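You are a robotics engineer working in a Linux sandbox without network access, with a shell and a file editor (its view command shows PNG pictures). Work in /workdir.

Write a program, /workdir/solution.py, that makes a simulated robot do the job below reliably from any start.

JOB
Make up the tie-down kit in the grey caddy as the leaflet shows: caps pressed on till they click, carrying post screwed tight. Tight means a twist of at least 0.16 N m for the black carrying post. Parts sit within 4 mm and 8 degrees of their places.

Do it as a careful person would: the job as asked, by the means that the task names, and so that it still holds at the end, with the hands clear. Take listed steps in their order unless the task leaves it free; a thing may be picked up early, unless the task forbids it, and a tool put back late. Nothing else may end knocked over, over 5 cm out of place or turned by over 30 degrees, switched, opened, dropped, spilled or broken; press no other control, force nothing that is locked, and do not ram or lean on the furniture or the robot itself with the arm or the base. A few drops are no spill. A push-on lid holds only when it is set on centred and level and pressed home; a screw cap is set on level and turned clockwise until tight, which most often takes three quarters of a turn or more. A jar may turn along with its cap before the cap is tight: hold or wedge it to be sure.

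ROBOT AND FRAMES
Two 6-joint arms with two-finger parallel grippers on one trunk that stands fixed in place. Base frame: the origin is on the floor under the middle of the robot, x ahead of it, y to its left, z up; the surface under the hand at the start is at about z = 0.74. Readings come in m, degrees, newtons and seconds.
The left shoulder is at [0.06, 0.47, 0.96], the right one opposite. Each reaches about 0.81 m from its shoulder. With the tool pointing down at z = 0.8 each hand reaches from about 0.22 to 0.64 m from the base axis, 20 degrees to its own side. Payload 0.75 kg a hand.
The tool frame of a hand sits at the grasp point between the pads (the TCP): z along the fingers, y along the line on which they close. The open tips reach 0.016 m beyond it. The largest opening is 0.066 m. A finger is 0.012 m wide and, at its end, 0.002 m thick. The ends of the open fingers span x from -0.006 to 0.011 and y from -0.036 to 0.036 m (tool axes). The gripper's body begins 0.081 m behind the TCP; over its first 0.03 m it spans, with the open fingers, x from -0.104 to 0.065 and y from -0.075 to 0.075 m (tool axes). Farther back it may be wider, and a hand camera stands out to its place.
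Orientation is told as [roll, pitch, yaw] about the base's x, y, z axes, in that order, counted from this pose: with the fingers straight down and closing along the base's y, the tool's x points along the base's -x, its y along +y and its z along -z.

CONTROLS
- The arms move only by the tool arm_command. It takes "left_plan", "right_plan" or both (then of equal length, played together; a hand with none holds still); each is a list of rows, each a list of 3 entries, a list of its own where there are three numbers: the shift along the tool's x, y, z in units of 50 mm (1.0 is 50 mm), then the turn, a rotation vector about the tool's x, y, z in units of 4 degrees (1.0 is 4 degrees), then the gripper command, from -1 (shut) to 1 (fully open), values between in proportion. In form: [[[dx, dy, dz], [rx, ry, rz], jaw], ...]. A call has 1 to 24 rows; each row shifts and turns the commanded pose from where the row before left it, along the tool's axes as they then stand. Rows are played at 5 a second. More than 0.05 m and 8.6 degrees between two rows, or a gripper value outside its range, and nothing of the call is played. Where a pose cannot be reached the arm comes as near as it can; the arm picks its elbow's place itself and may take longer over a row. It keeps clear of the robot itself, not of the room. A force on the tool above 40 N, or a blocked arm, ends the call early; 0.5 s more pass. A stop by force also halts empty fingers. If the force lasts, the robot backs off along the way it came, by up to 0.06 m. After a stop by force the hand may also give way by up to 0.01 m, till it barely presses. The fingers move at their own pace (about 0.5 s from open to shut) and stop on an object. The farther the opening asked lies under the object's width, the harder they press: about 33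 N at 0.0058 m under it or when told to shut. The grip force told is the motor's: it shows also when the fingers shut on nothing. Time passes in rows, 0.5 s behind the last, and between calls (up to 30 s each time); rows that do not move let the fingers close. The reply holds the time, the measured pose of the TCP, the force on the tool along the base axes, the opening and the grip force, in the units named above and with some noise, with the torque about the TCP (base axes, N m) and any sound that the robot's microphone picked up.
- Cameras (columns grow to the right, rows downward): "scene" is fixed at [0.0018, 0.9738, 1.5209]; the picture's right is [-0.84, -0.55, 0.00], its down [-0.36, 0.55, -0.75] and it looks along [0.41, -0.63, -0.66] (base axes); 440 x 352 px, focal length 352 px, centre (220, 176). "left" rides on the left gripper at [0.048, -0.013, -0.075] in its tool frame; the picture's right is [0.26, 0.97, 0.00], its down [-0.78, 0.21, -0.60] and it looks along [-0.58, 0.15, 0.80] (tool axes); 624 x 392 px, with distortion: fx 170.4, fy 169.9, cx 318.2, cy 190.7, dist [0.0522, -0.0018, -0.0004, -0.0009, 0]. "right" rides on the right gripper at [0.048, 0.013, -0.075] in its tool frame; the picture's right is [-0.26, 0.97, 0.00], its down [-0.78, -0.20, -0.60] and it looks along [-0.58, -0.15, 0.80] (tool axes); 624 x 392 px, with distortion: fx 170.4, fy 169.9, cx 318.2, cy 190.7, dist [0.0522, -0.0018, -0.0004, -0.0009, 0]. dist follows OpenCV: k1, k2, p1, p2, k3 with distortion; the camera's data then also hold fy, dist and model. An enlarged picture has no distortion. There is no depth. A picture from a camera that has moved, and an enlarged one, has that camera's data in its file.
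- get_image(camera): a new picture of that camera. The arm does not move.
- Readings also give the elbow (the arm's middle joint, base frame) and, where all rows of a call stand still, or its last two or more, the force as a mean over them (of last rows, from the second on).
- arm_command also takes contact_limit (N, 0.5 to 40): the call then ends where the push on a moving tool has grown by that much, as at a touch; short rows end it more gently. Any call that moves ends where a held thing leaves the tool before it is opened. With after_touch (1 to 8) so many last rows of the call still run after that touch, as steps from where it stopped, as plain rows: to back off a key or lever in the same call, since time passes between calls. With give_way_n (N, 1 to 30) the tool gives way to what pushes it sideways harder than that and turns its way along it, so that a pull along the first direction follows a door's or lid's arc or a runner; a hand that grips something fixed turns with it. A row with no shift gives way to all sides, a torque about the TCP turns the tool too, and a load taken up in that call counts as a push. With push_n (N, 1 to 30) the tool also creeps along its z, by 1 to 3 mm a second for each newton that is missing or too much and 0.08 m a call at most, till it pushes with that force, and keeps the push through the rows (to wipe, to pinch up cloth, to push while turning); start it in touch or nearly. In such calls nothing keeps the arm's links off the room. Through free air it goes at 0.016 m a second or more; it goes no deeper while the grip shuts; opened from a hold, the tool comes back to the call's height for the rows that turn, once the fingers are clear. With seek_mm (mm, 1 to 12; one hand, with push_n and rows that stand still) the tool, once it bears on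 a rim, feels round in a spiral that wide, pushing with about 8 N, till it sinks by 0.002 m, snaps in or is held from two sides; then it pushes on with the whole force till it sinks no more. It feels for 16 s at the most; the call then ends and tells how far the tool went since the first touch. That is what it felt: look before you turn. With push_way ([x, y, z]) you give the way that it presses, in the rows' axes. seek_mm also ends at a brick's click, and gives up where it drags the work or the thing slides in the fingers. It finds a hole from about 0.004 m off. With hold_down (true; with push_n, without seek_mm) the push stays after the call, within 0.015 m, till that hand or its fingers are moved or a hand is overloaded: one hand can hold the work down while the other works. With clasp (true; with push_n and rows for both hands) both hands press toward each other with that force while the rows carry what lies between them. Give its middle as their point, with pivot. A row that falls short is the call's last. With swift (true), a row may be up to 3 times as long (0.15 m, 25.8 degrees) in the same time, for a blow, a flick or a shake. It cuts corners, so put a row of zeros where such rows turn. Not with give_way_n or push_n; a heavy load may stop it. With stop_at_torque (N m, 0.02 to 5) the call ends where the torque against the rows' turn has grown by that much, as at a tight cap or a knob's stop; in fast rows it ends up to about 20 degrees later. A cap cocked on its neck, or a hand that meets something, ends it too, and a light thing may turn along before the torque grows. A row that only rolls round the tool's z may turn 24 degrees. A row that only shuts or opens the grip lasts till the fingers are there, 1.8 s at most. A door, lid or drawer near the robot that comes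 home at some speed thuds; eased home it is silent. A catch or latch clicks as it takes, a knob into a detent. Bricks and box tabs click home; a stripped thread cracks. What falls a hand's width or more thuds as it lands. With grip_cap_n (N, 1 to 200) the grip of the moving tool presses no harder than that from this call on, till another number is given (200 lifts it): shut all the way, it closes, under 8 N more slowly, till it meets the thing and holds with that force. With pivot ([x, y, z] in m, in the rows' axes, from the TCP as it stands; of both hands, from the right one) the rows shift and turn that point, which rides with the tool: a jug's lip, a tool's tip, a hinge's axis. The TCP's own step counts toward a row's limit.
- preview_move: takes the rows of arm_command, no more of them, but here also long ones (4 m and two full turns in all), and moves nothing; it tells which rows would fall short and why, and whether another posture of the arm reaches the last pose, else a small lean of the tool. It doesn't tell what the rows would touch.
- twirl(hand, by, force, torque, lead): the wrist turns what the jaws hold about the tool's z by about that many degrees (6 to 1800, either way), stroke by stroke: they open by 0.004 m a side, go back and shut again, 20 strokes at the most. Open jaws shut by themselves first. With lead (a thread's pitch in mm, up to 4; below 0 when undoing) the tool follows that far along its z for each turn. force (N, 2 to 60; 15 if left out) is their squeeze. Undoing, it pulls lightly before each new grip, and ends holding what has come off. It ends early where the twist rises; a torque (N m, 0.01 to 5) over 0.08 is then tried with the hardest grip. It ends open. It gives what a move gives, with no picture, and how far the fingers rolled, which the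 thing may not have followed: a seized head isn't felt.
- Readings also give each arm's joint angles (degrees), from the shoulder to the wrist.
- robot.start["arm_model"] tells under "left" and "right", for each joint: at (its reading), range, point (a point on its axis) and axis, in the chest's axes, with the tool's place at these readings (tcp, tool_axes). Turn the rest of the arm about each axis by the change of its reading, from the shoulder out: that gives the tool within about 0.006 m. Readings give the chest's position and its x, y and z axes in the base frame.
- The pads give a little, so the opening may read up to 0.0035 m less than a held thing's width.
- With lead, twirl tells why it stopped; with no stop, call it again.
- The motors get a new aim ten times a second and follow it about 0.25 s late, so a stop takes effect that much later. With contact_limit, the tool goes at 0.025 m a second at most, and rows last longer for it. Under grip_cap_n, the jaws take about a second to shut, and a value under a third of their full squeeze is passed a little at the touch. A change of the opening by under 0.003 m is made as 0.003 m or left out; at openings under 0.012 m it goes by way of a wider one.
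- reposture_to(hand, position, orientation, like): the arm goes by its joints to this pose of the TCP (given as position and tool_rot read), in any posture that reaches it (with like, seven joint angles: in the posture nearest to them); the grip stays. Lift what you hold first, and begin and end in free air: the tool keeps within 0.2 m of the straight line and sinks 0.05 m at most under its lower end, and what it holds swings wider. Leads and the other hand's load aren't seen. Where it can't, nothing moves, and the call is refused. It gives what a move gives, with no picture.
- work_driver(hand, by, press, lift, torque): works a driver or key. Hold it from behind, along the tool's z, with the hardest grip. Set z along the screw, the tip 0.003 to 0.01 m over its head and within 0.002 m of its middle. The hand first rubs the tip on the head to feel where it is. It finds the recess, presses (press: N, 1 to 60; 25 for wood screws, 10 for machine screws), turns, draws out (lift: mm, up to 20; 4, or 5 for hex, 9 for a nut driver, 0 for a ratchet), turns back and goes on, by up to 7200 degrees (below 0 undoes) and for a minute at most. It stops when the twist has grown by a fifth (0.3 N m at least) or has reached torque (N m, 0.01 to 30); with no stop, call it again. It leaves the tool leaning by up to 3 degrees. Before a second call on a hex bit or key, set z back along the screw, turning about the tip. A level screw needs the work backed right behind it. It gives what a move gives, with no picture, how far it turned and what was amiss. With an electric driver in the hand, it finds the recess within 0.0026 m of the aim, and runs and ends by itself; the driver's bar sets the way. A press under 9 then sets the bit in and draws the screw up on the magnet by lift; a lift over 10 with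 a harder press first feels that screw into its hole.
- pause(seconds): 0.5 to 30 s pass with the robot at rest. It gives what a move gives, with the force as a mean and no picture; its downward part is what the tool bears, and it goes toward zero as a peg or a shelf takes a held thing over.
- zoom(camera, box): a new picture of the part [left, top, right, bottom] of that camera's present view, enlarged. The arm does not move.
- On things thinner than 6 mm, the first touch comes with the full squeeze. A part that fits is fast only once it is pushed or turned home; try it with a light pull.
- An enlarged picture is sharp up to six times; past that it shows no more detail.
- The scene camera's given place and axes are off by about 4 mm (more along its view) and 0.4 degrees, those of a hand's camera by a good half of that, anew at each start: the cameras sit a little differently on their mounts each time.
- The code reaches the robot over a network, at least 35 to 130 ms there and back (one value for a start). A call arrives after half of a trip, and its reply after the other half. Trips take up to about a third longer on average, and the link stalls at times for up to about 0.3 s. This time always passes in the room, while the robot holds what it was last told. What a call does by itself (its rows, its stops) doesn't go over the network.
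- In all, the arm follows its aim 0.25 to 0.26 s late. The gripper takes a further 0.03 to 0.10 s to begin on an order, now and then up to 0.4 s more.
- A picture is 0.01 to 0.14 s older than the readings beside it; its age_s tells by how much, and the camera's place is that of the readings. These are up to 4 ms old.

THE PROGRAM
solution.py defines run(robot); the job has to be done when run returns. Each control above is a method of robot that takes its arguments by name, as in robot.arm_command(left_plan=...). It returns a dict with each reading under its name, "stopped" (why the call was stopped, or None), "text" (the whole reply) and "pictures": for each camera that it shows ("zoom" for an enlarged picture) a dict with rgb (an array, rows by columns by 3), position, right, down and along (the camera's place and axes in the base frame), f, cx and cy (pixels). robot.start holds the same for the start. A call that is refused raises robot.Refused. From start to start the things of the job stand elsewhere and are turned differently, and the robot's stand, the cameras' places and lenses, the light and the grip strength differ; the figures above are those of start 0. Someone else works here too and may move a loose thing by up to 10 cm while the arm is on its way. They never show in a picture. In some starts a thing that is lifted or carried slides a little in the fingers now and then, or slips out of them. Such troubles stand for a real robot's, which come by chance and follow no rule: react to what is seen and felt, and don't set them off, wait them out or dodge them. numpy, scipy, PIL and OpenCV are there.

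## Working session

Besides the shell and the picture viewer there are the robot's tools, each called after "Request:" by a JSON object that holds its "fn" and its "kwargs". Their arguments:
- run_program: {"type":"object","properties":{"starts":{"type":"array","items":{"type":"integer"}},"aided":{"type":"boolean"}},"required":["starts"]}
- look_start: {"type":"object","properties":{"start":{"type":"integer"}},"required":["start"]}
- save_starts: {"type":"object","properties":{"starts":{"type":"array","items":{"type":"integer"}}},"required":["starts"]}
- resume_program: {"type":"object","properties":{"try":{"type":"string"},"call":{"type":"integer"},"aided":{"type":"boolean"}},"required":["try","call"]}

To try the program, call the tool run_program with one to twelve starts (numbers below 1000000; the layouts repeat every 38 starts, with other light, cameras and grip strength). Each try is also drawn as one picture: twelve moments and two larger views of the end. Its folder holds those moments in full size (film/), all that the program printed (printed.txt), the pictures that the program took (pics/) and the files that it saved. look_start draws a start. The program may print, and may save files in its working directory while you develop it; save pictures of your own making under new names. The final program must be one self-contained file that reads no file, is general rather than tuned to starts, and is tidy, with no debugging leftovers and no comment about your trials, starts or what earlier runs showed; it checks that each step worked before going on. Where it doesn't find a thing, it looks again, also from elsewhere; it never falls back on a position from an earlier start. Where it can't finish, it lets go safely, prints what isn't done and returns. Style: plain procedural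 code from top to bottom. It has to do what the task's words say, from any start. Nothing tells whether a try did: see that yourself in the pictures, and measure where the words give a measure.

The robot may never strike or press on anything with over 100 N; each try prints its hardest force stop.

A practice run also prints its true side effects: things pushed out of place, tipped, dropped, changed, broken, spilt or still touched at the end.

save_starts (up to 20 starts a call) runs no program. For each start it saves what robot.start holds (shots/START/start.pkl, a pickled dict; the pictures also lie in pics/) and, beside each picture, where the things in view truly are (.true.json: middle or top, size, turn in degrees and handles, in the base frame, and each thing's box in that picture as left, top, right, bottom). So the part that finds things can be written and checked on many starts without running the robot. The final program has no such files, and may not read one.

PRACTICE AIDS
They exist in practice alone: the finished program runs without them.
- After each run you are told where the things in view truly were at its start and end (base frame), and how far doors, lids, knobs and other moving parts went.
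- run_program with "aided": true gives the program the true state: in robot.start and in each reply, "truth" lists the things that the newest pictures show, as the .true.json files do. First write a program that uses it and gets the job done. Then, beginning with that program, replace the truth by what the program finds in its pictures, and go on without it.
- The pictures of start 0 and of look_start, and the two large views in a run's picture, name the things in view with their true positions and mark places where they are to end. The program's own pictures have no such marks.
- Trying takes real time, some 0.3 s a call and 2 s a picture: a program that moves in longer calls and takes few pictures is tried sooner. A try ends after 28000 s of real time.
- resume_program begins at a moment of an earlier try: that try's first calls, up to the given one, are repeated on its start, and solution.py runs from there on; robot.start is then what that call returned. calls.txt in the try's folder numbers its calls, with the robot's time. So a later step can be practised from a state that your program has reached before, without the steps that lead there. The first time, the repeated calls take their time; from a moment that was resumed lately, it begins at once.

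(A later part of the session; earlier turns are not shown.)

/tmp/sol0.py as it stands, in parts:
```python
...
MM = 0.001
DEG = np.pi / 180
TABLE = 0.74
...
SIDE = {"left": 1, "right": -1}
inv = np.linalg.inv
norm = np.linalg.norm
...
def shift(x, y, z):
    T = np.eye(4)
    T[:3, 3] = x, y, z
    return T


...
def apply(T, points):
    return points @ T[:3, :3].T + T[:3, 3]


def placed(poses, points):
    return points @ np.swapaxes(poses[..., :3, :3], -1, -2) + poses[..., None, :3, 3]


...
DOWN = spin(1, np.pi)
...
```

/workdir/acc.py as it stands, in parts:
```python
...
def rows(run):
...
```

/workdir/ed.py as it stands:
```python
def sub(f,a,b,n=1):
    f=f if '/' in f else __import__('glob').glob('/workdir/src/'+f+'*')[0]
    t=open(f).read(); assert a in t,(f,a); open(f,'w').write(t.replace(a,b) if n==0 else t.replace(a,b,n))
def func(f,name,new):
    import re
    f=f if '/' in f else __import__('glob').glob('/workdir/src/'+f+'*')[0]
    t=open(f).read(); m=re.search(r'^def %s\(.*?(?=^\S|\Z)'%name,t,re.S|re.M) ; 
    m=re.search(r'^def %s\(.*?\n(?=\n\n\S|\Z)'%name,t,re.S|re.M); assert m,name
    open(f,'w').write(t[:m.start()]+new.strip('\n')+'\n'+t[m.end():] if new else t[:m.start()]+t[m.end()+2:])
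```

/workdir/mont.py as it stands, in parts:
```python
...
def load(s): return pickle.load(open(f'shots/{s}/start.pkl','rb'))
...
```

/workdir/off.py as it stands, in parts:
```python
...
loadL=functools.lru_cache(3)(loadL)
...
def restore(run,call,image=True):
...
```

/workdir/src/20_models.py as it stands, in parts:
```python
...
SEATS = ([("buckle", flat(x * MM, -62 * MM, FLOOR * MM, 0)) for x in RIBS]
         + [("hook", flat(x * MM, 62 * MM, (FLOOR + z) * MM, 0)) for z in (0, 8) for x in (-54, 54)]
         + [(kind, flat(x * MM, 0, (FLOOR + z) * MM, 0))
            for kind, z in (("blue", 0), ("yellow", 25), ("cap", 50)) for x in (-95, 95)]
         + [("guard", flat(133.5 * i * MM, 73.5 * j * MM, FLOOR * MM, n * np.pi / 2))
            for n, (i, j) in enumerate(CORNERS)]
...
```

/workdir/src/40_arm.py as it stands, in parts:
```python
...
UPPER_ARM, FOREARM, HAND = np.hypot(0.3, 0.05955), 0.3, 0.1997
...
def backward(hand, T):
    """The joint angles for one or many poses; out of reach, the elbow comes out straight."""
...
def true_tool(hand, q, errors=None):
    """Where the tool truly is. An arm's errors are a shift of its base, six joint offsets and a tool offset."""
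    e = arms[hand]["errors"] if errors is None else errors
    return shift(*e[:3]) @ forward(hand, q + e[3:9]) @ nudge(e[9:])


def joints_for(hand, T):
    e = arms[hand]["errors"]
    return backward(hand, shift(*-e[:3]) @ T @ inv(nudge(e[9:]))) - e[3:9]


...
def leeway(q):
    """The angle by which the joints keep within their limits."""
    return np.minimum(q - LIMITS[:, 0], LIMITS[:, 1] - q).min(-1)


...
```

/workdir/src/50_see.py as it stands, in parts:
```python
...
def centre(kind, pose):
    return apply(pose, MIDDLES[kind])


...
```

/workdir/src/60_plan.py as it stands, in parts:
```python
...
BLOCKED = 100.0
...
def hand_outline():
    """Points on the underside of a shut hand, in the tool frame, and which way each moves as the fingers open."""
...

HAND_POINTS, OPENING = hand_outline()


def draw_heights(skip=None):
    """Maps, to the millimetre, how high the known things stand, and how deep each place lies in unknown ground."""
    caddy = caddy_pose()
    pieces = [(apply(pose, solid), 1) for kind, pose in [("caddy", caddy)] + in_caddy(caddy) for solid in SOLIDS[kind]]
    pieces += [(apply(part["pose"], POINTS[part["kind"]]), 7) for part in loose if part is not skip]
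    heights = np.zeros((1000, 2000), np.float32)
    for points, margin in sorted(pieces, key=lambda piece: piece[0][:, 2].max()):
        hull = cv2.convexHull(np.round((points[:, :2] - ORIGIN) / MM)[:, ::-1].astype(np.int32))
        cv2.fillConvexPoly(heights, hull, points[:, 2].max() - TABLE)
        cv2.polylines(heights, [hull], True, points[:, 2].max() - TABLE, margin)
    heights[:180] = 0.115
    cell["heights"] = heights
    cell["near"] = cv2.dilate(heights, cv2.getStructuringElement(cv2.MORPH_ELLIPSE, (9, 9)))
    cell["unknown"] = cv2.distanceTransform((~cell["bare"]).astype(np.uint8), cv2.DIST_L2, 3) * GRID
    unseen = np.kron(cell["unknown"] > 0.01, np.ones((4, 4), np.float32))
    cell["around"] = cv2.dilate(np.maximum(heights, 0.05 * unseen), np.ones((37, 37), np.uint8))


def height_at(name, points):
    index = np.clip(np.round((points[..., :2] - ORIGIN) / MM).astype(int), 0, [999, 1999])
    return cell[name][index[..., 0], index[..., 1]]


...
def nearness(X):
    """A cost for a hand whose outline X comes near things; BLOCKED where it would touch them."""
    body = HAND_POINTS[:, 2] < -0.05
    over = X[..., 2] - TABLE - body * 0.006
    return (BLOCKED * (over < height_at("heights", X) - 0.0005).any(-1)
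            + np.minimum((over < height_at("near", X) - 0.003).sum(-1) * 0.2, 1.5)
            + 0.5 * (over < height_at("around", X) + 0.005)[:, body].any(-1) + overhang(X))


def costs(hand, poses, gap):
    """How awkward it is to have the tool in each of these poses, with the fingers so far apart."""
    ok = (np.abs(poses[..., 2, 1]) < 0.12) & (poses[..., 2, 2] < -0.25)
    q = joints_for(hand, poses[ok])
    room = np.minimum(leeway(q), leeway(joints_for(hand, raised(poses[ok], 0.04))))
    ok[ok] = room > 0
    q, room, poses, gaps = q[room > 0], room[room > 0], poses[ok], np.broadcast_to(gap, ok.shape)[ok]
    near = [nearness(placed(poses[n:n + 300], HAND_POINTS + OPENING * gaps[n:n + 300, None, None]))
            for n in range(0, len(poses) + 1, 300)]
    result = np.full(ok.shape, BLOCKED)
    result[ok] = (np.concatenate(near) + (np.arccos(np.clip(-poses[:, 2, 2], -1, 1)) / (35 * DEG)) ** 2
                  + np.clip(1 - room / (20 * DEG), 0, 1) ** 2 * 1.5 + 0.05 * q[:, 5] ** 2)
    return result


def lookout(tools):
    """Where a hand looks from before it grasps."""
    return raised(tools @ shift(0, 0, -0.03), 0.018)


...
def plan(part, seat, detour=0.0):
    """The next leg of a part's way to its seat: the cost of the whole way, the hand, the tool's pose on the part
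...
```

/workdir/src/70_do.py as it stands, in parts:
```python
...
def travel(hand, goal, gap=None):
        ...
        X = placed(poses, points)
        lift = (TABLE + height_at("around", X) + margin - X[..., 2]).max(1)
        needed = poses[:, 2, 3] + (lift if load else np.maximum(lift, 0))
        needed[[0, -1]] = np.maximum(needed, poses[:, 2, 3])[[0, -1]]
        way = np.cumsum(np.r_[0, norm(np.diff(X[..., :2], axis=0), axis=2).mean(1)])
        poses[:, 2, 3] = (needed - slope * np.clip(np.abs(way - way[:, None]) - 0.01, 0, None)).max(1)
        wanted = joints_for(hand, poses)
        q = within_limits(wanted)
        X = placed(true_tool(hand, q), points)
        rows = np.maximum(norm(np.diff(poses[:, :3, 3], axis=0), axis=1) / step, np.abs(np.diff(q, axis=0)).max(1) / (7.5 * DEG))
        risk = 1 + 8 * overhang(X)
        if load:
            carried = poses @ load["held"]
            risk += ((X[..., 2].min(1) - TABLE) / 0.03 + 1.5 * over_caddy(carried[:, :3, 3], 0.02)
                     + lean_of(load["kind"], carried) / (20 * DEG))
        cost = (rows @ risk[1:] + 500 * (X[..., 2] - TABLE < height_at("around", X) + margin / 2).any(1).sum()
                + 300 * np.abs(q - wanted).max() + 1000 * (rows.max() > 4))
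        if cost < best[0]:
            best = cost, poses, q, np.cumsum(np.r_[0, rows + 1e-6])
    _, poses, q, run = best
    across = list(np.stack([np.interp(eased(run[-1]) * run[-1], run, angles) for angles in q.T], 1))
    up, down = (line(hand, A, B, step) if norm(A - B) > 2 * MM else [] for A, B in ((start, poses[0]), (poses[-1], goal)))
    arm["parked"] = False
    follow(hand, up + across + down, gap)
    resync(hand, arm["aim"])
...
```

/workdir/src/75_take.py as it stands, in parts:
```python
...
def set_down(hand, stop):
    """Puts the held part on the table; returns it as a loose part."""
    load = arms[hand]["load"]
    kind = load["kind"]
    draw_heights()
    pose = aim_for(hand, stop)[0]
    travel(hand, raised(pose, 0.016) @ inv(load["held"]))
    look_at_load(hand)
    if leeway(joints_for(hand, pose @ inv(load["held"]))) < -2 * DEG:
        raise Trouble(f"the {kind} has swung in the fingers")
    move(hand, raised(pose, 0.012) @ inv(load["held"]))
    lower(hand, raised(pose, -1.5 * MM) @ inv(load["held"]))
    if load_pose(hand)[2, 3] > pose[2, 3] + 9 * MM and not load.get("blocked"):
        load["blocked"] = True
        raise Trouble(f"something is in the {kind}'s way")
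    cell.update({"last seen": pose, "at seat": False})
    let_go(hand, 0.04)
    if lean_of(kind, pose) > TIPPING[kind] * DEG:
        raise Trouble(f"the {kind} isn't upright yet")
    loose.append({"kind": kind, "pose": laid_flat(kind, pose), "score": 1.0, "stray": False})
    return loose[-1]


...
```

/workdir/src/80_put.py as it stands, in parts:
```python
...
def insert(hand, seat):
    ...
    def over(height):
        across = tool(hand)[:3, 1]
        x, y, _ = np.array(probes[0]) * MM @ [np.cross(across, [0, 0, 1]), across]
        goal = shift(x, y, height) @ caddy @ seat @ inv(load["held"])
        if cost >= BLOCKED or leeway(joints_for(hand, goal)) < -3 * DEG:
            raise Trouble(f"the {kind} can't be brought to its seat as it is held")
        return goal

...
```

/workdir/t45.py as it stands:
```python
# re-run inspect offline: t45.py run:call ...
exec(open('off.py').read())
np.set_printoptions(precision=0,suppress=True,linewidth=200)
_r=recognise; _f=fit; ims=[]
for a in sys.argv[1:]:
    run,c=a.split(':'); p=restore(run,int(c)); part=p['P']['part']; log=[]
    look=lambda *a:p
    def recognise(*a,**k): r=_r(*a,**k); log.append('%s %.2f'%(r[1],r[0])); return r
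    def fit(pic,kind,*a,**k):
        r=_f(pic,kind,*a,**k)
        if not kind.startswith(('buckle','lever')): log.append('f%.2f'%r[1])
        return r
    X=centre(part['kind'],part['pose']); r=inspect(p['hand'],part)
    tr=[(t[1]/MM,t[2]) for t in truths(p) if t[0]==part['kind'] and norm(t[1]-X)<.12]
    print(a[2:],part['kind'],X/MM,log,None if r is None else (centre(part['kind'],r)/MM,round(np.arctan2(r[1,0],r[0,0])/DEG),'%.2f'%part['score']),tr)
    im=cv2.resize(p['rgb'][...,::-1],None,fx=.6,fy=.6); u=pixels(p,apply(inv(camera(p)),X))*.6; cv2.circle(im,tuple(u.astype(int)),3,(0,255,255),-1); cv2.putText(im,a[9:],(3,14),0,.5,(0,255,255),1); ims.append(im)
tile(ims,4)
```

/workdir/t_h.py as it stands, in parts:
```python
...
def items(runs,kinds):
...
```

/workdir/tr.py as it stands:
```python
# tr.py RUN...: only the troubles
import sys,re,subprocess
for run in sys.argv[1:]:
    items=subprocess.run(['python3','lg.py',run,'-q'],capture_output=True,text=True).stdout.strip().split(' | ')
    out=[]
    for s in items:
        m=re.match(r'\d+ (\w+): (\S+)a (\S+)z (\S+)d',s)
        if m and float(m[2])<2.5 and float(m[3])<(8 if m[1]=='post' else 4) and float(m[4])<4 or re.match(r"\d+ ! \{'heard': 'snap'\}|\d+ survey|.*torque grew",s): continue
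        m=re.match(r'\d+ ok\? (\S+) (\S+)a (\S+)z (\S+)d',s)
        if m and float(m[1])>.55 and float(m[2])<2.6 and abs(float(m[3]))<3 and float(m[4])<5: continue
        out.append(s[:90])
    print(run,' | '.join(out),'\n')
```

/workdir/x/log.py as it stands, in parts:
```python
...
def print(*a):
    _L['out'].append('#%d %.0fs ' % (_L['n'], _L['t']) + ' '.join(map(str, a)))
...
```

View /workdir/v/a.png

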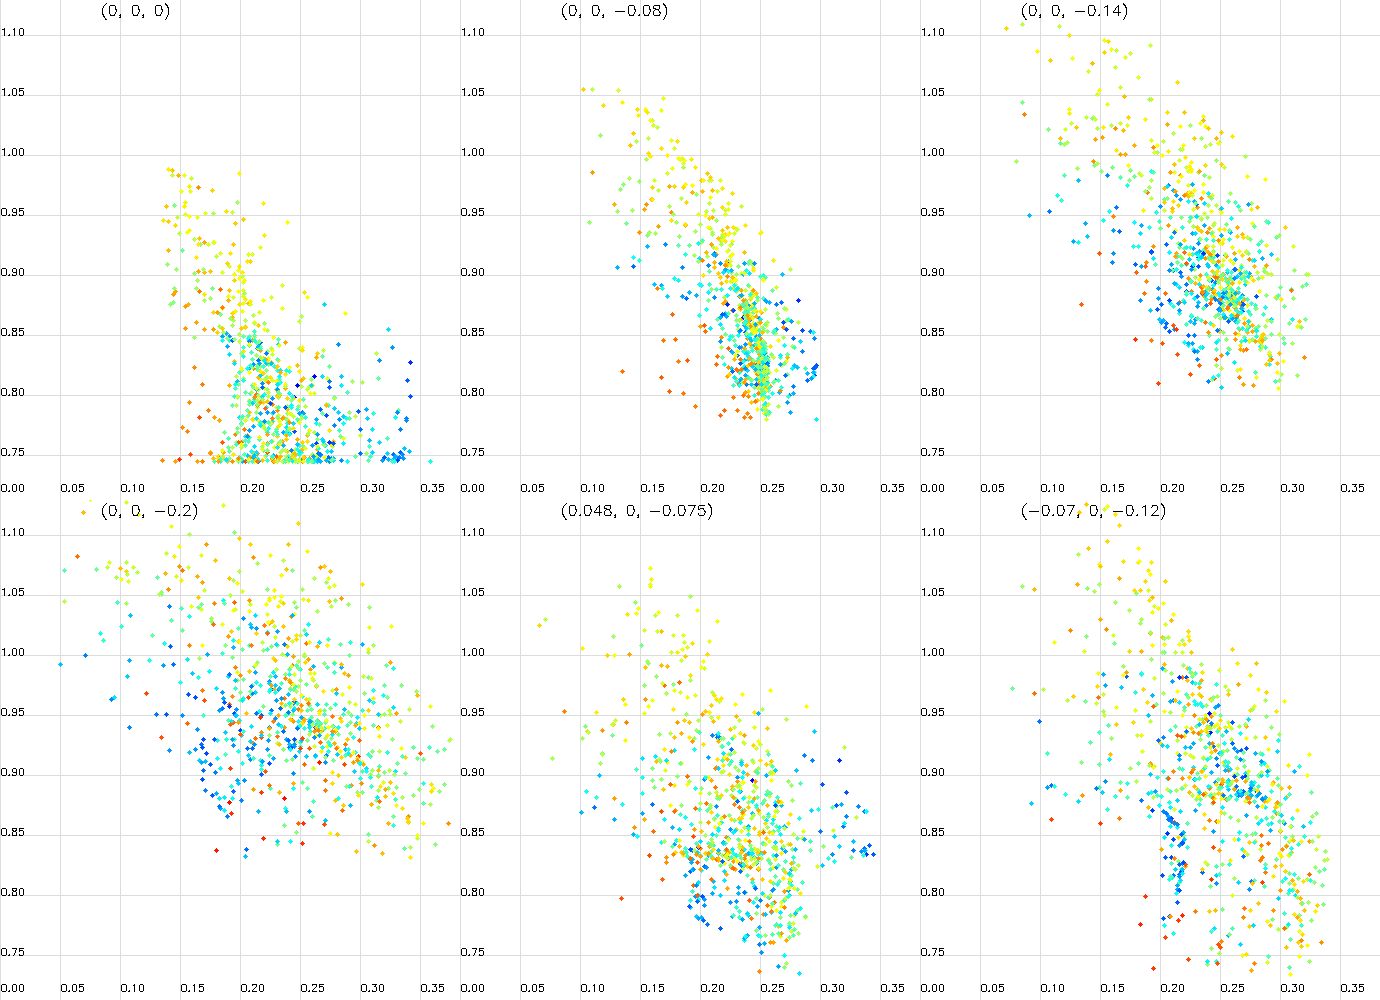

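```bash
cd /workdir; cat > t50.py <<'E'
exec(open('off.py').read())
import pickle
from scipy.optimize import least_squares
np.set_printoptions(precision=0,suppress=True,linewidth=200)
D=pickle.load(open('keep.pkl','rb'))
T=np.array([d[1] for d in D]); hit=np.array([d[3] for d in D])>0; s=np.array([SIDE[d[0]] for d in D])
def sd_box(X,x0,z0,y0):
    d=np.stack([X[...,0]-x0,X[...,2]-z0,np.abs(X[...,1])-y0],-1)
    return norm(np.maximum(d,0),axis=-1)+np.minimum(d.max(-1),0)
def sd_cyl(X,cx,r,h):
    d=np.stack([np.hypot(X[...,0]-cx,np.abs(X[...,1])-.47)-r,X[...,2]-h],-1)
    return norm(np.maximum(d,0),axis=-1)+np.minimum(d.max(-1),0)
S0=np.array([(3,33,12,4),(3,33,-30,20),(0,62,-90,15),(0,62,-110,15),(48,10,-80,25),(-80,15,-115,25),(0,0,-150,35),(0,0,-200,35)])*MM
def dist(p,T,each=False):
    S=p[6:].reshape(-1,4); C=np.vstack([S[:,:3],S[:,:3]*[1,-1,1]]); r=np.r_[S[:,3],S[:,3]]
    X=placed(T,C); d=np.minimum(sd_box(X,*p[:3]),sd_cyl(X,*p[3:6]))-r
    return d if each else d.min(1)
p0=np.r_[.17,.85,.6,.06,.07,.97,S0.ravel()]
def res(p):
    d=dist(p,T); return np.r_[np.where(hit,d,np.minimum(d,0))/MM,(p-p0)/MM*.08]
p=least_squares(res,p0,loss='soft_l1',f_scale=2).x
print(p[:6]/MM); print(p[6:].reshape(-1,4)/MM)
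d=dist(p,T)/MM; print(np.percentile(d[hit],[0,1,5,25,50,75,95,99,100]),np.percentile(d[~hit],[0,1,5,50]))
print(np.bincount(dist(p,T[hit],True).argmin(1)%len(S0)))
for i in np.argsort(-np.abs(d*hit))[:12]: print(d[i].round(),s[i],T[i,:3,3]/MM,(T[i,:3,3]-HAND*T[i,:3,2])/MM,T[i,:3,0]*100)
pickle.dump(p,open('keepfit.pkl','wb'))
E
(ulimit -v 3000000; timeout 500 python3 t50.py)
```

```text
[164. 828. 593.  78.  64. 926.]
[[   2.   34.   10.   21.]
 [   1.   31.  -29.   41.]
 [  -1.   38.  -82.   53.]
 [   2.   52.  -92.   40.]
 [  63.   14.  -82.   14.]
 [-104.   17. -115.   23.]
 [   1.   14. -144.   46.]
 [   2.   -7. -180.   47.]]
[-23. -16. -10.  -2.   0.   2.  11.  27.  46.] [-15.  -3.   4.  62.]
[179 227 220  65  36  66   5   9]
46.0 1 [149. 569. 983.] [  76.  456. 1131.] [-40. -62. -68.]
40.0 -1 [ 200. -492.  985.] [  70. -563. 1119.] [-59. -32. -74.]
39.0 -1 [ 143. -549.  988.] [  41. -517. 1156.] [-81.  25. -54.]
37.0 -1 [ 198. -371.  961.] [ 116. -464. 1117.] [52. 59. 62.]
33.0 -1 [ 140. -502.  988.] [ 214. -389. 1136.] [ 40.  62. -67.]
31.0 -1 [ 177. -536.  971.] [ 106. -435. 1128.] [-45.  64. -62.]
30.0 1 [154. 460. 984.] [ 100.  385. 1161.] [51. 72. 47.]
28.0 -1 [ 160. -417.  981.] [  54. -274. 1071.] [ 27. -36.  89.]
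28.0 -1 [ 143. -418.  984.] [  61. -390. 1164.] [-85.  28. -44.]
24.0 1 [170. 374. 880.] [ 279.  352. 1046.] [-81.  17.  56.]
-23.0 1 [146. 596. 746.] [270. 704. 860.] [-43. -38.  82.]
-22.0 1 [179. 464. 928.] [ 178.  627. 1044.] [ -0.  58. -82.]
```

```bash
cd /workdir; cat > /tmp/e.py <<'E'
from ed import *
sub('60','''HAND_POINTS, OPENING = hand_outline()
''','''HAND_POINTS, OPENING = hand_outline()
BODY = HAND_POINTS[:, 2] < -0.05

# Balls round the hand and the wrist (x, y, z, radius), with the margin that the robot keeps to itself.
BALLS = np.array([(x, side * y, z, r) for side in (-1, 1) for x, y, z, r in (
    (2, 33, 10, 21), (0, 31, -29, 41), (0, 40, -85, 53), (60, 14, -88, 22), (-104, 17, -115, 25), (0, 10, -145, 50), (0, 0, -195, 52))]) * MM


def off_robot(poses):
    """By how much a hand in each of these poses keeps clear of the arms' base plate and of their feet."""
    x, y, z = np.moveaxis(placed(poses, BALLS[:, :3]), -1, 0)
    plate = np.hypot(np.maximum(x - 0.165, 0), np.maximum(z - 0.83, 0))
    feet = np.hypot(np.maximum(np.hypot(x - 0.078, np.abs(y) - 0.47) - 0.068, 0), np.maximum(z - 0.94, 0))
    return (np.minimum(plate, feet) - BALLS[:, 3]).min(-1)
''')
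sub('60','heights[:180] = 0.115','heights[:168] = 0.09')
sub('60','''    body = HAND_POINTS[:, 2] < -0.05
    over = X[..., 2] - TABLE - body * 0.006''','''    over = X[..., 2] - TABLE - BODY * 0.006''')
sub('60','[:, body].any(-1)','[:, BODY].any(-1)')
sub('60','''    result = np.full(ok.shape, BLOCKED)
    result[ok] = (np.concatenate(near) + (np.arccos(np.clip(-poses[:, 2, 2], -1, 1)) / (35 * DEG)) ** 2
''','''    clear = np.minimum(off_robot(poses), off_robot(lookout(poses)))
    result = np.full(ok.shape, BLOCKED)
    result[ok] = (np.concatenate(near) + (np.arccos(np.clip(-poses[:, 2, 2], -1, 1)) / (35 * DEG)) ** 2
                  + np.where(clear < 0, BLOCKED, np.clip(2 - clear / 0.008, 0, None))
''')
sub('60','''def lookout(tools):''','''def can_be_at(hand, T):
    """Whether the arm reaches a pose about, with the hand's body clear of the table, the things and the robot."""
    body = apply(T, HAND_POINTS[BODY])
    clear = off_robot(T) > -3 * MM and (body[:, 2] - TABLE > height_at("heights", body) + 3 * MM).all()
    return clear and leeway(joints_for(hand, T)) > -2.5 * DEG


def lookout(tools):''')
sub('75','''    if leeway(joints_for(hand, pose @ inv(load["held"]))) < -2 * DEG:''','''    if not can_be_at(hand, pose @ inv(load["held"])):''')
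sub('80','''        if cost >= BLOCKED or leeway(joints_for(hand, goal)) < -3 * DEG:''','''        if cost >= BLOCKED or not can_be_at(hand, goal):''')
sub('70','''        X = placed(true_tool(hand, q), points)
''','''        tools = true_tool(hand, q)
        X = placed(tools, points)
''')
sub('70','''        cost = (rows @ risk[1:] + 500 * (X[..., 2] - TABLE < height_at("around", X) + margin / 2).any(1).sum()
                + 300 * np.abs(q - wanted).max() + 1000 * (rows.max() > 4))''','''        grazes = (X[..., 2] - TABLE < height_at("around", X) + margin / 2).any(1) | (off_robot(tools) < 3 * MM)
        cost = rows @ risk[1:] + 500 * grazes.sum() + 300 * np.abs(q - wanted).max() + 1000 * (rows.max() > 4)''')
E
PYTHONPATH=. python3 /tmp/e.py; cat > t51.py <<'E'
exec(open('off.py').read())
import pickle
np.set_printoptions(precision=0,suppress=True,linewidth=200)
D=pickle.load(open('keep.pkl','rb'))
T=np.array([d[1] for d in D]); hit=np.array([d[3] for d in D])>0
d=off_robot(T)/MM; k=hit&(T[:,2,3]<.9)
print(np.percentile(d[k],[0,1,5,25,50,75,95,99,100]))
for i in np.argsort(-d*k)[:8]: print(d[i].round(),T[i,:3,3]/MM,(T[i,:3,3]-HAND*T[i,:3,2])/MM,T[i,:3,0]*100)
for run,ns in (('026_start113',(245,247,248)),('026_start97',(799,802,818,883))):
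    L=loadL(run); restore(run,ns[0],False); draw_heights()
    for n in ns:
        r=L['calls'][n-1][2]
        G=shift(*r['left_position']); G[:3,:3]=Rotation.from_euler('xyz',r['left_tool_rot'],degrees=True).as_matrix(); G=G@DOWN
        Tt=true_tool('left',backward('left',G)); b=apply(Tt,HAND_POINTS[BODY])
        print(run,n,off_robot(G)/MM,off_robot(Tt)/MM,(b[:,2]-TABLE-height_at('heights',b)).min()/MM,can_be_at('left',Tt))
E
(ulimit -v 3000000; timeout 500 python3 t51.py)
```

```text
[-53. -41. -19.  -5.  -2.  -0.   5.  13.  22.]
22.0 [170. 374. 880.] [ 279.  352. 1046.] [-81.  17.  56.]
18.0 [ 194. -436.  882.] [ 262. -391. 1064.] [-76. -51.  41.]
16.0 [ 200. -517.  876.] [ 326. -471. 1024.] [-70. -25.  67.]
14.0 [190. 463. 883.] [ 274.  474. 1064.] [-90. -11.  42.]
14.0 [ 205. -506.  880.] [ 239. -550. 1072.] [-58.  77.  28.]
14.0 [ 163. -363.  889.] [ 101. -229. 1024.] [ 28. -61.  74.]
14.0 [ 246. -416.  756.] [ 267. -424.  954.] [ 92. -38. -11.]
14.0 [ 178. -536.  870.] [ 325. -586.  995.] [-59.  20.  78.]
026_start113 245 70.55399587877739 66.03406883597836 48.77267001173657 True
026_start113 247 -4.372369314364591 -11.40916236170772 6.809261917718246 False
026_start113 248 -4.097668465284608 -11.66194517122187 4.206579319563364 False
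026_start97 799 -7.564818741106401 -6.45935584280553 80.49019693176307 False
026_start97 802 -8.92430847468275 -7.940001468028902 80.27522643767703 False
026_start97 818 -5.52973830662793 -6.779154615510575 1.822186824442018 False
026_start97 883 -6.372882848141695 -6.073683768859541 87.03225653817215 False
```

```bash
cd /workdir; cat > t52.py <<'E'
exec(open('off.py').read())
import pickle
np.set_printoptions(precision=0,suppress=True,linewidth=200)
D=pickle.load(open('keep.pkl','rb'))
T=np.array([d[1] for d in D]); hit=np.array([d[3] for d in D])>0
x,y,z=np.moveaxis(placed(T,BALLS[:,:3]),-1,0); res=[]
k=hit&(T[:,2,3]<.93)&(np.abs(T[:,1,3])<.56)
for xf in (.12,.13,.14,.15,.16):
  for wf in (.03,.05,.07,.09,.11):
    for zf in (.86,.9,.94,.98,1.02,1.06):
        plate=np.hypot(np.maximum(x-.165,0),np.maximum(z-.83,0))
        feet=norm(np.maximum(np.stack([x-xf,np.abs(np.abs(y)-.47)-wf,z-zf]),0),axis=0)
        d=(np.minimum(plate,feet)-BALLS[:,3]).min(-1)/MM
        res.append((np.mean(np.where(d[k]>0,3*d[k],-d[k])),xf,wf,zf,np.percentile(d[k],[1,5,50,95,99,100])))
for r in sorted(res,key=lambda r:r[0])[:6]: print(r)
E
(ulimit -v 3000000; timeout 500 python3 t52.py)
```

```text
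(np.float64(5.146094609110131), 0.15, 0.05, 0.9, array([-16., -12.,  -2.,   3.,   9.,  21.]))
(np.float64(5.52622376717792), 0.15, 0.07, 0.9, array([-21., -14.,  -2.,   3.,   8.,  21.]))
(np.float64(5.797173513015757), 0.16, 0.05, 0.9, array([-21., -16.,  -3.,   3.,   6.,  21.]))
(np.float64(5.821090059219249), 0.15, 0.09, 0.9, array([-25., -16.,  -2.,   3.,   8.,  18.]))
(np.float64(5.974287771439599), 0.15, 0.11, 0.9, array([-26., -17.,  -3.,   3.,   8.,  18.]))
(np.float64(5.993726598332852), 0.14, 0.07, 0.9, array([-16., -11.,  -2.,   6.,  14.,  21.]))
```

```bash
cd /workdir; cat > /tmp/e.py <<'E'
from ed import *
sub('60','''    plate = np.hypot(np.maximum(x - 0.165, 0), np.maximum(z - 0.83, 0))
    feet = np.hypot(np.maximum(np.hypot(x - 0.078, np.abs(y) - 0.47) - 0.068, 0), np.maximum(z - 0.94, 0))
''','''    plate = norm(np.maximum([x - 0.165, z - 0.83], 0), axis=0)
    feet = norm(np.maximum([x - 0.152, np.abs(np.abs(y) - 0.47) - 0.07, z - 0.92], 0), axis=0)
''')
E
PYTHONPATH=. python3 /tmp/e.py; cat > t53.py <<'E'
# replan the first loose part of a kind at a call: t53.py run:call kind
exec(open('off.py').read())
np.set_printoptions(precision=0,suppress=True,linewidth=200)
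for a in sys.argv[2:]:
    run,c=a.split(':'); restore(run,int(c),False); kind=sys.argv[1]
    seat=[s for k,s in SEATS[len(seated):] if k==kind][0]
    for part in [p for p in loose if p['kind']==kind]:
        t0=time.time(); r=plan(part,seat); G=part['pose']@r[2]['pose'] if r[2] else np.eye(4)
        print(a,centre(kind,part['pose'])/MM,'cost %.1f'%r[0],r[1],'tilt %.0f'%(np.arccos(-G[2,2]*.9999)/DEG),G[:3,3]/MM,'clear %.0f'%(off_robot(G)/MM),None if r[3] is None else (r[3][:3,3]/MM,r[3][2,2].round(2)),'%.1fs'%(time.time()-t0))
E
(ulimit -v 3000000; timeout 500 python3 t53.py post 026_start97:796 026_start97:821;  timeout 500 python3 t53.py guard 023_start4:110; timeout 500 python3 t53.py buckle 026_start113:231 026_start101:157); python3 tr.py 023_start4 | cut -c1-900
```

```text
026_start97:796 [326. -98. 758.] cost 7.6 left tilt 15 [289. -85. 771.] clear 23 (array([364., 560., 740.]), np.float64(1.0)) 0.7s
026_start97:821 [330. -89. 758.] cost 7.3 left tilt 30 [290. -75. 770.] clear 8 (array([332., 344., 740.]), np.float64(1.0)) 0.6s
023_start4:110 [405. 693. 762.] cost 1.5 left tilt 20 [394. 674. 783.] clear 159 None 0.0s
023_start4:110 [374. 577. 762.] cost 1.5 left tilt 20 [393. 588. 783.] clear 180 None 0.0s
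023_start4:110 [206. 503. 762.] cost 13.7 left tilt 28 [231. 506. 782.] clear 12 (array([240., 476., 740.]), np.float64(1.0)) 1.3s
023_start4:110 [281. 569. 762.] cost 1.5 left tilt 20 [300. 558. 783.] clear 88 None 0.0s
026_start113:231 [611.  46. 747.] cost 14.0 left tilt 35 [602.  49. 758.] clear 261 (array([300., 668., 740.]), np.float64(1.0)) 1.4s
026_start101:157 [ 293. -298.  747.] cost 2.8 right tilt 1 [ 291. -306.  759.] clear 36 (array([260.,  24., 740.]), np.float64(1.0)) 1.4s
026_start101:157 [ 601. -216.  747.] cost 3.3 right tilt 10 [ 592. -211.  760.] clear 334 (array([260.,  24., 740.]), np.float64(1.0)) 1.4s
026_start101:157 [297. -93. 747.] cost 1.2 left tilt 20 [ 294. -102.  761.] clear 49 None 0.0s
023_start4 103 buckle isn't where it was | 119 stray? buckle 0.48 [336 38 769] lean 45 in [] | 119 stray? buckle 0.45 [492 309 774] lean 105 in [] | 125 buckle isn't where it was | 140 stray? buckle 0.55 [457 277 771 ] lean 45 in [] | 146 buckle isn't where it was | 190 buckle isn't where it was | 205 stray? buckle 0.47 [712 611 776 ] lean 90 out [] | 215 grip missed the buckle | 315 ! {'stopped in row 5 (left hand)': 'the held thing left the tool | 316 left arm was stopped in row 5 (left hand): the held thing left the tool | 331 stray? buckle 0.76 [245 -10 747 ] lean 1 out [([238, -0.014 747], -117, 0)] | 358 buckle: 1.7a 18z 0.3d | 358 Traceback (most recent call last): |   File "solution.py", line 2033, in run |     try: globals().get('trial', _run)(robot) |          ~~~~~~~~~~~~~~~~~~~~~~~~~~~~^^^^^^^ |   File "solution.py", line 1954, in run |     if "last seen" not in cell or not f
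```

```bash
cd /workdir; cat t27.py | head -20; python3 - <<'E'
exec(open('off.py').read())
L=loadL('023_start4')
print([(c,P['by'][0],P['hand'][0]) for c,P in L['pics'].items() if 95<c<200])
print([(t['name'],t['centre'],t['yaw']) for t in L['final'] if 'buckle' in t['name']])
E
python3 t27.py 023_start4:103 023_start4:110 023_start4:115 023_start4:119
```

```text
exec(open('off.py').read())
ims=[]
for a in sys.argv[1:]:
    run,c=a.split(':'); p=restore(run,int(c)); im=p['rgb'][...,::-1].copy(); cv2.putText(im,f"{run[9:]}:{p['call']}",(3,14),0,.5,(0,255,255),1)
    for y in np.arange(-.3,.7,.1):
        for x in (.15,.18):
            u=pixels(p,apply(inv(camera(p)),np.array([x,y,TABLE]))); 
            if abs(u).max()<2000: cv2.circle(im,tuple(u.astype(int)),2,(0,0,255) if x<.17 else (255,0,255),-1)
    ims.append(im)
tile(ims,2)
[(96, 'survey', 'r'), (103, 'take', 'l'), (111, 'fit_in', 'l'), (115, 'fit_in', 'l'), (119, 'fit_in', 'l'), (125, 'take', 'r'), (132, 'fit_in', 'r'), (136, 'fit_in', 'r'), (140, 'fit_in', 'r'), (146, 'take', 'l'), (153, 'fit_in', 'l'), (157, 'fit_in', 'l'), (161, 'fit_in', 'l'), (165, 'take', 'l'), (177, 'caddy_below', 'l'), (182, 'caddy_below', 'l'), (186, 'fit_in', 'l'), (190, 'take', 'l'), (197, 'fit_in', 'l')]
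[('cam buckle', [0.174, 0.059, 0.747], -91.0), ('cam buckle', [0.348, 0.177, 0.755], -90.0), ('cam buckle', [0.353, 0.123, 0.768], -90.0), ('cam buckle', [0.349, 0.227, 0.755], -90.0)]
```

View /workdir/v/a.png

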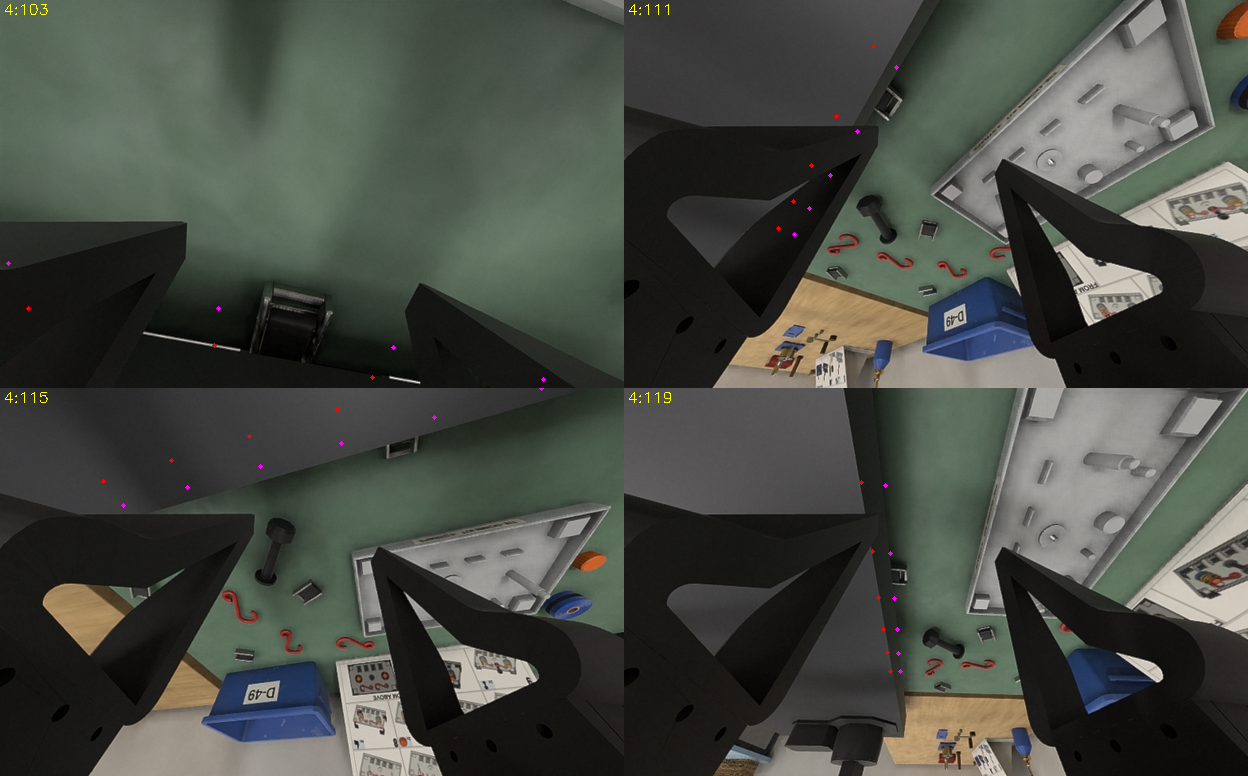

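```bash
cd /workdir; sed -n '/^#34[0-9]/,/^#52[0-9]/p' runs/026_start45/out.txt | cut -c1-190 | head -40; (ulimit -v 3000000; timeout 400 python3 t45.py 026_start52:628 026_start97:485 026_start97:753 026_start91:685 026_start101:229 026_start90:260 026_start77:353 026_start77:355)
```

```text
#346 568s   plan hook [300.7   0.2 744. ]  cost 0.1 left w8 tilt 1 stop None
#352 577s    ! arm_command {'stopped in row 4 (left hand)': 'the held thing left the tool; the commanded pose is now the measured one'} 
#353 578s the left arm was stopped in row 4 (left hand): the held thing left the tool; the commanded pose is now the measured one
#368 599s   stray? hook 0.81 [314.4   1.5 743.9] lean 1 out [([0.313, -0.002, 0.744], 116.0, 0)]
#373 624s    let go: found 0.86 0.8 mm aside, -6.5 mm above, 1.0 degrees
#378 630s the grip missed the hook
#394 654s   plan hook [314.4   0.6 743.9]  cost 0.2 left w8 tilt 1 stop None
#398 666s   plan hook [314.5   0.5 744. ]  cost 0.2 left w8 tilt 1 stop None
#411 683s hook: 0.5 mm aside, 2.4 mm above, 1.1 degrees off its seat
#415 688s    let go: found 0.87 0.5 mm aside, 1.6 mm above, 1.3 degrees
#415 688s   plan hook [556.    7.4 743.9]  cost 4.3 left w28 tilt 28 stop None
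#419 697s   plan hook [555.9   6.8 744. ]  cost 4.1 left w28 tilt 28 stop None
#429 717s    held moved [-2.5  0.   1.3  0.5  0.6  0.2] [0.32, 0.47, 0.45, 0.45, 0.35, 0.41]
#437 725s    held moved [ 5.8  0.7  6.9 -0.4  5.2 -0.1] [0.31, 0.38, 0.31, 0.51, 0.71, 0.34]
#437 725s hook: 2.0 mm aside, -10.0 mm above, 4.9 degrees off its seat
#441 731s    let go: found 0.51 1.8 mm aside, 4.8 mm above, 6.9 degrees
#441 731s the hook doesn't sit on its seat
#463 759s    let go: found 0.48 1.6 mm aside, -1.9 mm above, 4.8 degrees
#463 759s   stray? hook 0.52 [439.1 344.4 767.7] lean 15 in [([0.435, 0.339, 0.752], 89.0, 0)]
#463 759s   stray? hook 0.26 [449.2 359.4 764.5] lean 45 in [([0.435, 0.339, 0.752], 89.0, 0)]
#463 759s   plan hook [439.1 344.4 767.7] STRAY cost 2.8 left w31 tilt 10 stop [319.7 340.3]
#467 790s   plan hook [438.4 341.  767.7] STRAY cost 2.8 left w31 tilt 10 stop [319.7 340.3]
#477 805s    held moved [-0.9  0.1 -1.3  3.2 -0.1 -2.6] [0.85]
#484 815s   plan hook [320. 340. 744.]  cost 0.2 left w8 tilt 1 stop None
#488 821s   plan hook [322.2 337.6 744. ]  cost 0.2 left w8 tilt 1 stop None
#501 836s hook: 1.0 mm aside, 1.5 mm above, 1.5 degrees off its seat
#505 842s    let go: found 0.84 0.8 mm aside, 1.1 mm above, 0.8 degrees
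#505 842s   plan blue [583.4 508.8 752.4]  cost 0.0 left w54 tilt 1 stop None
#509 850s   plan blue [580.8 508.8 752.4]  cost 0.0 left w54 tilt 1 stop None
#525 873s blue: 0.8 mm aside, 0.5 mm above, 0.1 degrees off its seat
6_start52:628 guard [325. 404. 762.] ['guard top 0.01'] None [(array([308., 484., 762.]), 9.0)]
6_start97:485 blue [489. 350. 752.] ['blue 0.11'] None [(array([569., 367., 752.]), -163.0)]
6_start97:753 guard [344. 302. 762.] ['guard top 0.43', 'f0.42'] None [(array([342., 333., 762.]), 95.0), (array([359., 230., 770.]), -80.0)]
6_start91:685 post [270.  20. 758.] ['post 0.48', 'f0.43', 'f0.51', 'f0.44'] None []
6_start101:229 buckle [297. -93. 747.] ['buckle 0.29', 'buckle 0.24'] None []
6_start90:260 buckle [332.  80. 747.] ['buckle 0.00'] None [(array([280., 157., 747.]), 170.0)]
6_start77:353 hook [ 605. -195.  744.] ['hook 0.83', 'f0.95'] (array([ 606., -195.,  746.]), -83, '0.95') [(array([ 603., -194.,  744.]), -83.0)]
6_start77:355 hook [ 605. -195.  744.] ['hook 0.83', 'f0.95'] (array([ 606., -195.,  746.]), -83, '0.95') [(array([ 603., -194.,  744.]), -83.0)]
```

View /workdir/v/a.png

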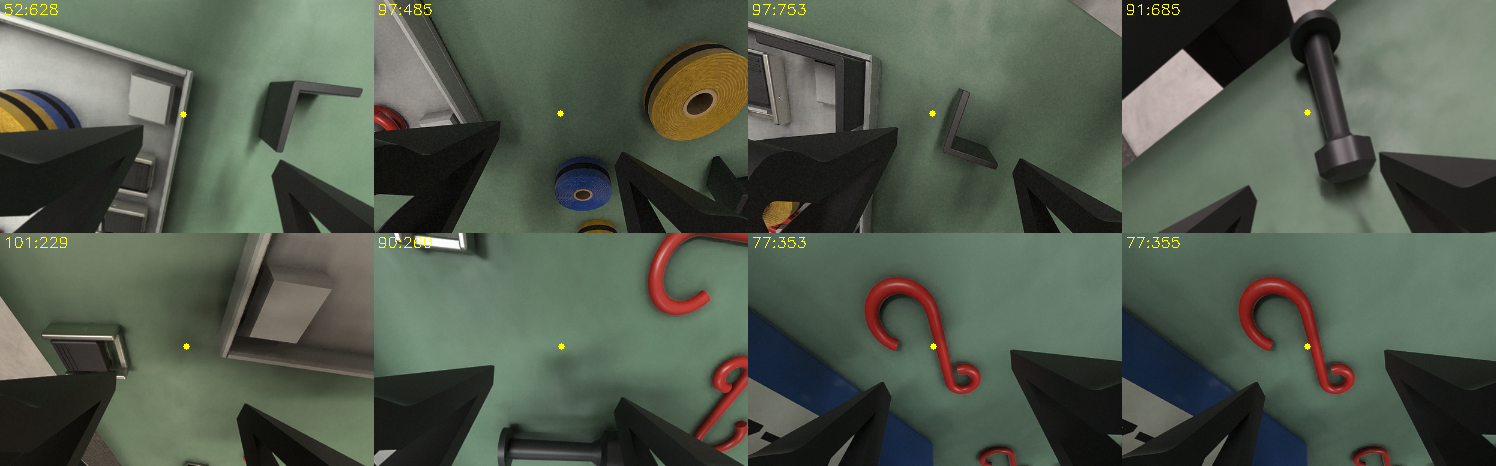

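```bash
cd /workdir; cat > st.py <<'E'
# outcomes by kind and grasp width: st.py PREFIX..
import sys,glob,re,collections
S=collections.defaultdict(list)
for pre in sys.argv[1:]:
  for f in sorted(glob.glob('runs/%s*/out.txt'%pre)):
    cur=None; run=f.split('/')[1][9:]
    for l in open(f):
        m=re.search(r'#(\d+) .*plan (\w+) .* (left|right) w(\d+) tilt (\d+) stop (None)?',l)
        if m:
            cur=[m.group(2),m.group(4),m.group(3)[0],int(m.group(5)),run+':'+m.group(1),0,0] if m.group(6) else None; continue
        m=re.search(r's (\w+): ([\d.]+) mm aside, ([-\d.]+) mm above, ([\d.]+) deg',l)
        if m and cur:
            if cur[5]==0: S[cur[0],cur[1]].append(cur)
            cur[5]+=1
        if cur and re.search(r"doesn't sit|didn't go|can't be",l): cur[6]=1; cur=None
for k,v in sorted(S.items()):
    print(k,len(v),'tries',dict(sorted(collections.Counter(c[5] for c in v).items())),'failed',sum(c[6] for c in v),[(c[4],c[2],c[3],c[5],c[6]) for c in v if c[5]>1 or c[6]][:14])
E
python3 st.py 025 026
```

```text
('blue', '54') 38 tries {1: 36, 2: 2} failed 0 [('61:524', 'l', 28, 2, 0), ('52:431', 'l', 10, 2, 0)]
('buckle', '34') 78 tries {1: 71, 2: 4, 3: 2, 5: 1} failed 0 [('45:151', 'l', 10, 3, 0), ('52:128', 'l', 10, 5, 0), ('53:124', 'l', 1, 2, 0), ('58:203', 'l', 1, 2, 0), ('61:108', 'l', 10, 3, 0), ('77:115', 'l', 1, 2, 0), ('77:184', 'l', 20, 2, 0)]
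('buckle', '46') 1 tries {1: 1} failed 0 []
('cap', '30') 38 tries {1: 38} failed 0 []
('guard', '4') 78 tries {1: 68, 2: 5, 3: 3, 4: 1, 6: 1} failed 2 [('45:690', 'l', 1, 3, 0), ('58:642', 'l', 10, 2, 0), ('60:708', 'l', 10, 2, 1), ('64:646', 'l', 10, 2, 0), ('101:714', 'r', 10, 3, 0), ('101:763', 'l', 10, 3, 0), ('45:717', 'l', 1, 4, 0), ('52:698', 'l', 1, 1, 1), ('52:751', 'l', 1, 2, 0), ('64:563', 'l', 1, 6, 0), ('97:719', 'l', 1, 2, 0)]
('hook', '28') 6 tries {1: 5, 3: 1} failed 2 [('45:410', 'l', 28, 3, 1), ('45:419', 'l', 28, 1, 1)]
('hook', '44') 5 tries {1: 4, 3: 1} failed 0 [('60:333', 'l', 20, 3, 0)]
('hook', '8') 66 tries {1: 66} failed 0 []
('post', '40') 17 tries {1: 17} failed 0 []
('yellow', '54') 38 tries {1: 38} failed 0 []
```

```bash
cd /workdir; sed -n '/^#56[0-9]/,/^#65[0-9]/p' runs/026_start64/out.txt | cut -c1-150 | head -24; python3 - <<'E'
exec(open('off.py').read())
for run,a,b in (('026_start64',565,645),('026_start45',717,765),('026_start52',698,725),('026_start97',719,745),('026_start101',714,760)):
    L=loadL(run); print(run,[c for c,P in L['pics'].items() if a<c<b])
E
cat cr.py
```

```text
#563 851s   plan guard [450.9 590.9 762.5]  cost 0.2 left w4 tilt 1 stop None
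#581 879s guard: 7.5 mm aside, 11.3 mm above, 1.3 degrees off its seat
#594 892s    held moved [ 2.6  0.1 -0.8 -1.  16.8 -0.4] [0.19, 0.9, 0.84, 0.76, 0.8, 0.17]
#594 892s guard: 10.9 mm aside, 13.5 mm above, 16.1 degrees off its seat
#606 906s    held moved [-0.6  0.2  0.3  0.3  9.7  0.2] [0.18, 0.64, 0.63, 0.99, 0.97, 0.59]
#606 906s guard: 1.7 mm aside, 12.7 mm above, 9.3 degrees off its seat
#619 917s guard: 1.3 mm aside, 15.7 mm above, 0.3 degrees off its seat
#631 928s guard: 2.6 mm aside, 16.0 mm above, 0.2 degrees off its seat
#642 938s guard: 1.5 mm aside, 0.6 mm above, 0.4 degrees off its seat
#646 942s    let go: found 0.89 2.0 mm aside, 0.8 mm above, 2.1 degrees
#646 942s   plan guard [525.2 687.  762.5]  cost 0.5 left w4 tilt 10 stop None
#651 951s   plan guard [524.6 687.4 762.5]  cost 0.5 left w4 tilt 10 stop None
026_start64 [573, 581, 584, 587, 594, 597, 606, 609, 612, 619, 622, 631, 634, 637, 642]
026_start45 [728, 736, 739, 746, 749, 757, 760, 763]
026_start52 [708, 711, 722]
026_start97 [729, 735, 738, 741]
026_start101 [724, 730, 733, 736, 741, 744, 747, 752, 756]
# cr.py run:call ... : crops round the point looked at
exec(open('off.py').read())
ims=[]; R=int(os.environ.get('R',120))
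for a in sys.argv[1:]:
    run,c=a.split(':'); p=restore(run,int(c)); P=p['P']; us=[]
    X=P['point'] if P['point'] is not None else P['last'][:3,3]
    u=np.clip(pixels(p,apply(inv(camera(p)),np.array(X))).astype(int),[R,R],[624-R,388-R])
    for k in dict.fromkeys(f['kind'] for f in loadL(run)['fits'] if f['call']==p['call']):
        us.append(max([f for f in loadL(run)['fits'] if f['call']==p['call'] and f['kind']==k],key=lambda f:f['found'])['u'][::2])
    if P['part'] and not us: us=[edges(p,(SOLIDS[P['part']['kind']],marks(1)),inv(camera(p))@P['part']['pose'],blank(p))[1][::2]]
    im=draw(p,[] if os.environ.get('RAW') else us)[u[1]-R:u[1]+R,u[0]-R:u[0]+R].copy(); cv2.putText(im,f"{run[9:]}:{p['call']} {P['by'][-1][:8]}",(3,14),0,.45,(0,255,255),1); ims.append(im)
tile(ims,1500//(2*R))
```

```bash
cd /workdir; (ulimit -v 3000000; R=186 timeout 400 python3 cr.py 026_start64:573 026_start64:581 026_start64:587 026_start64:594 026_start45:728 026_start45:736 026_start45:739 026_start45:746 026_start52:711 026_start52:722 026_start97:729 026_start97:735)
```

```text
(no output)
```

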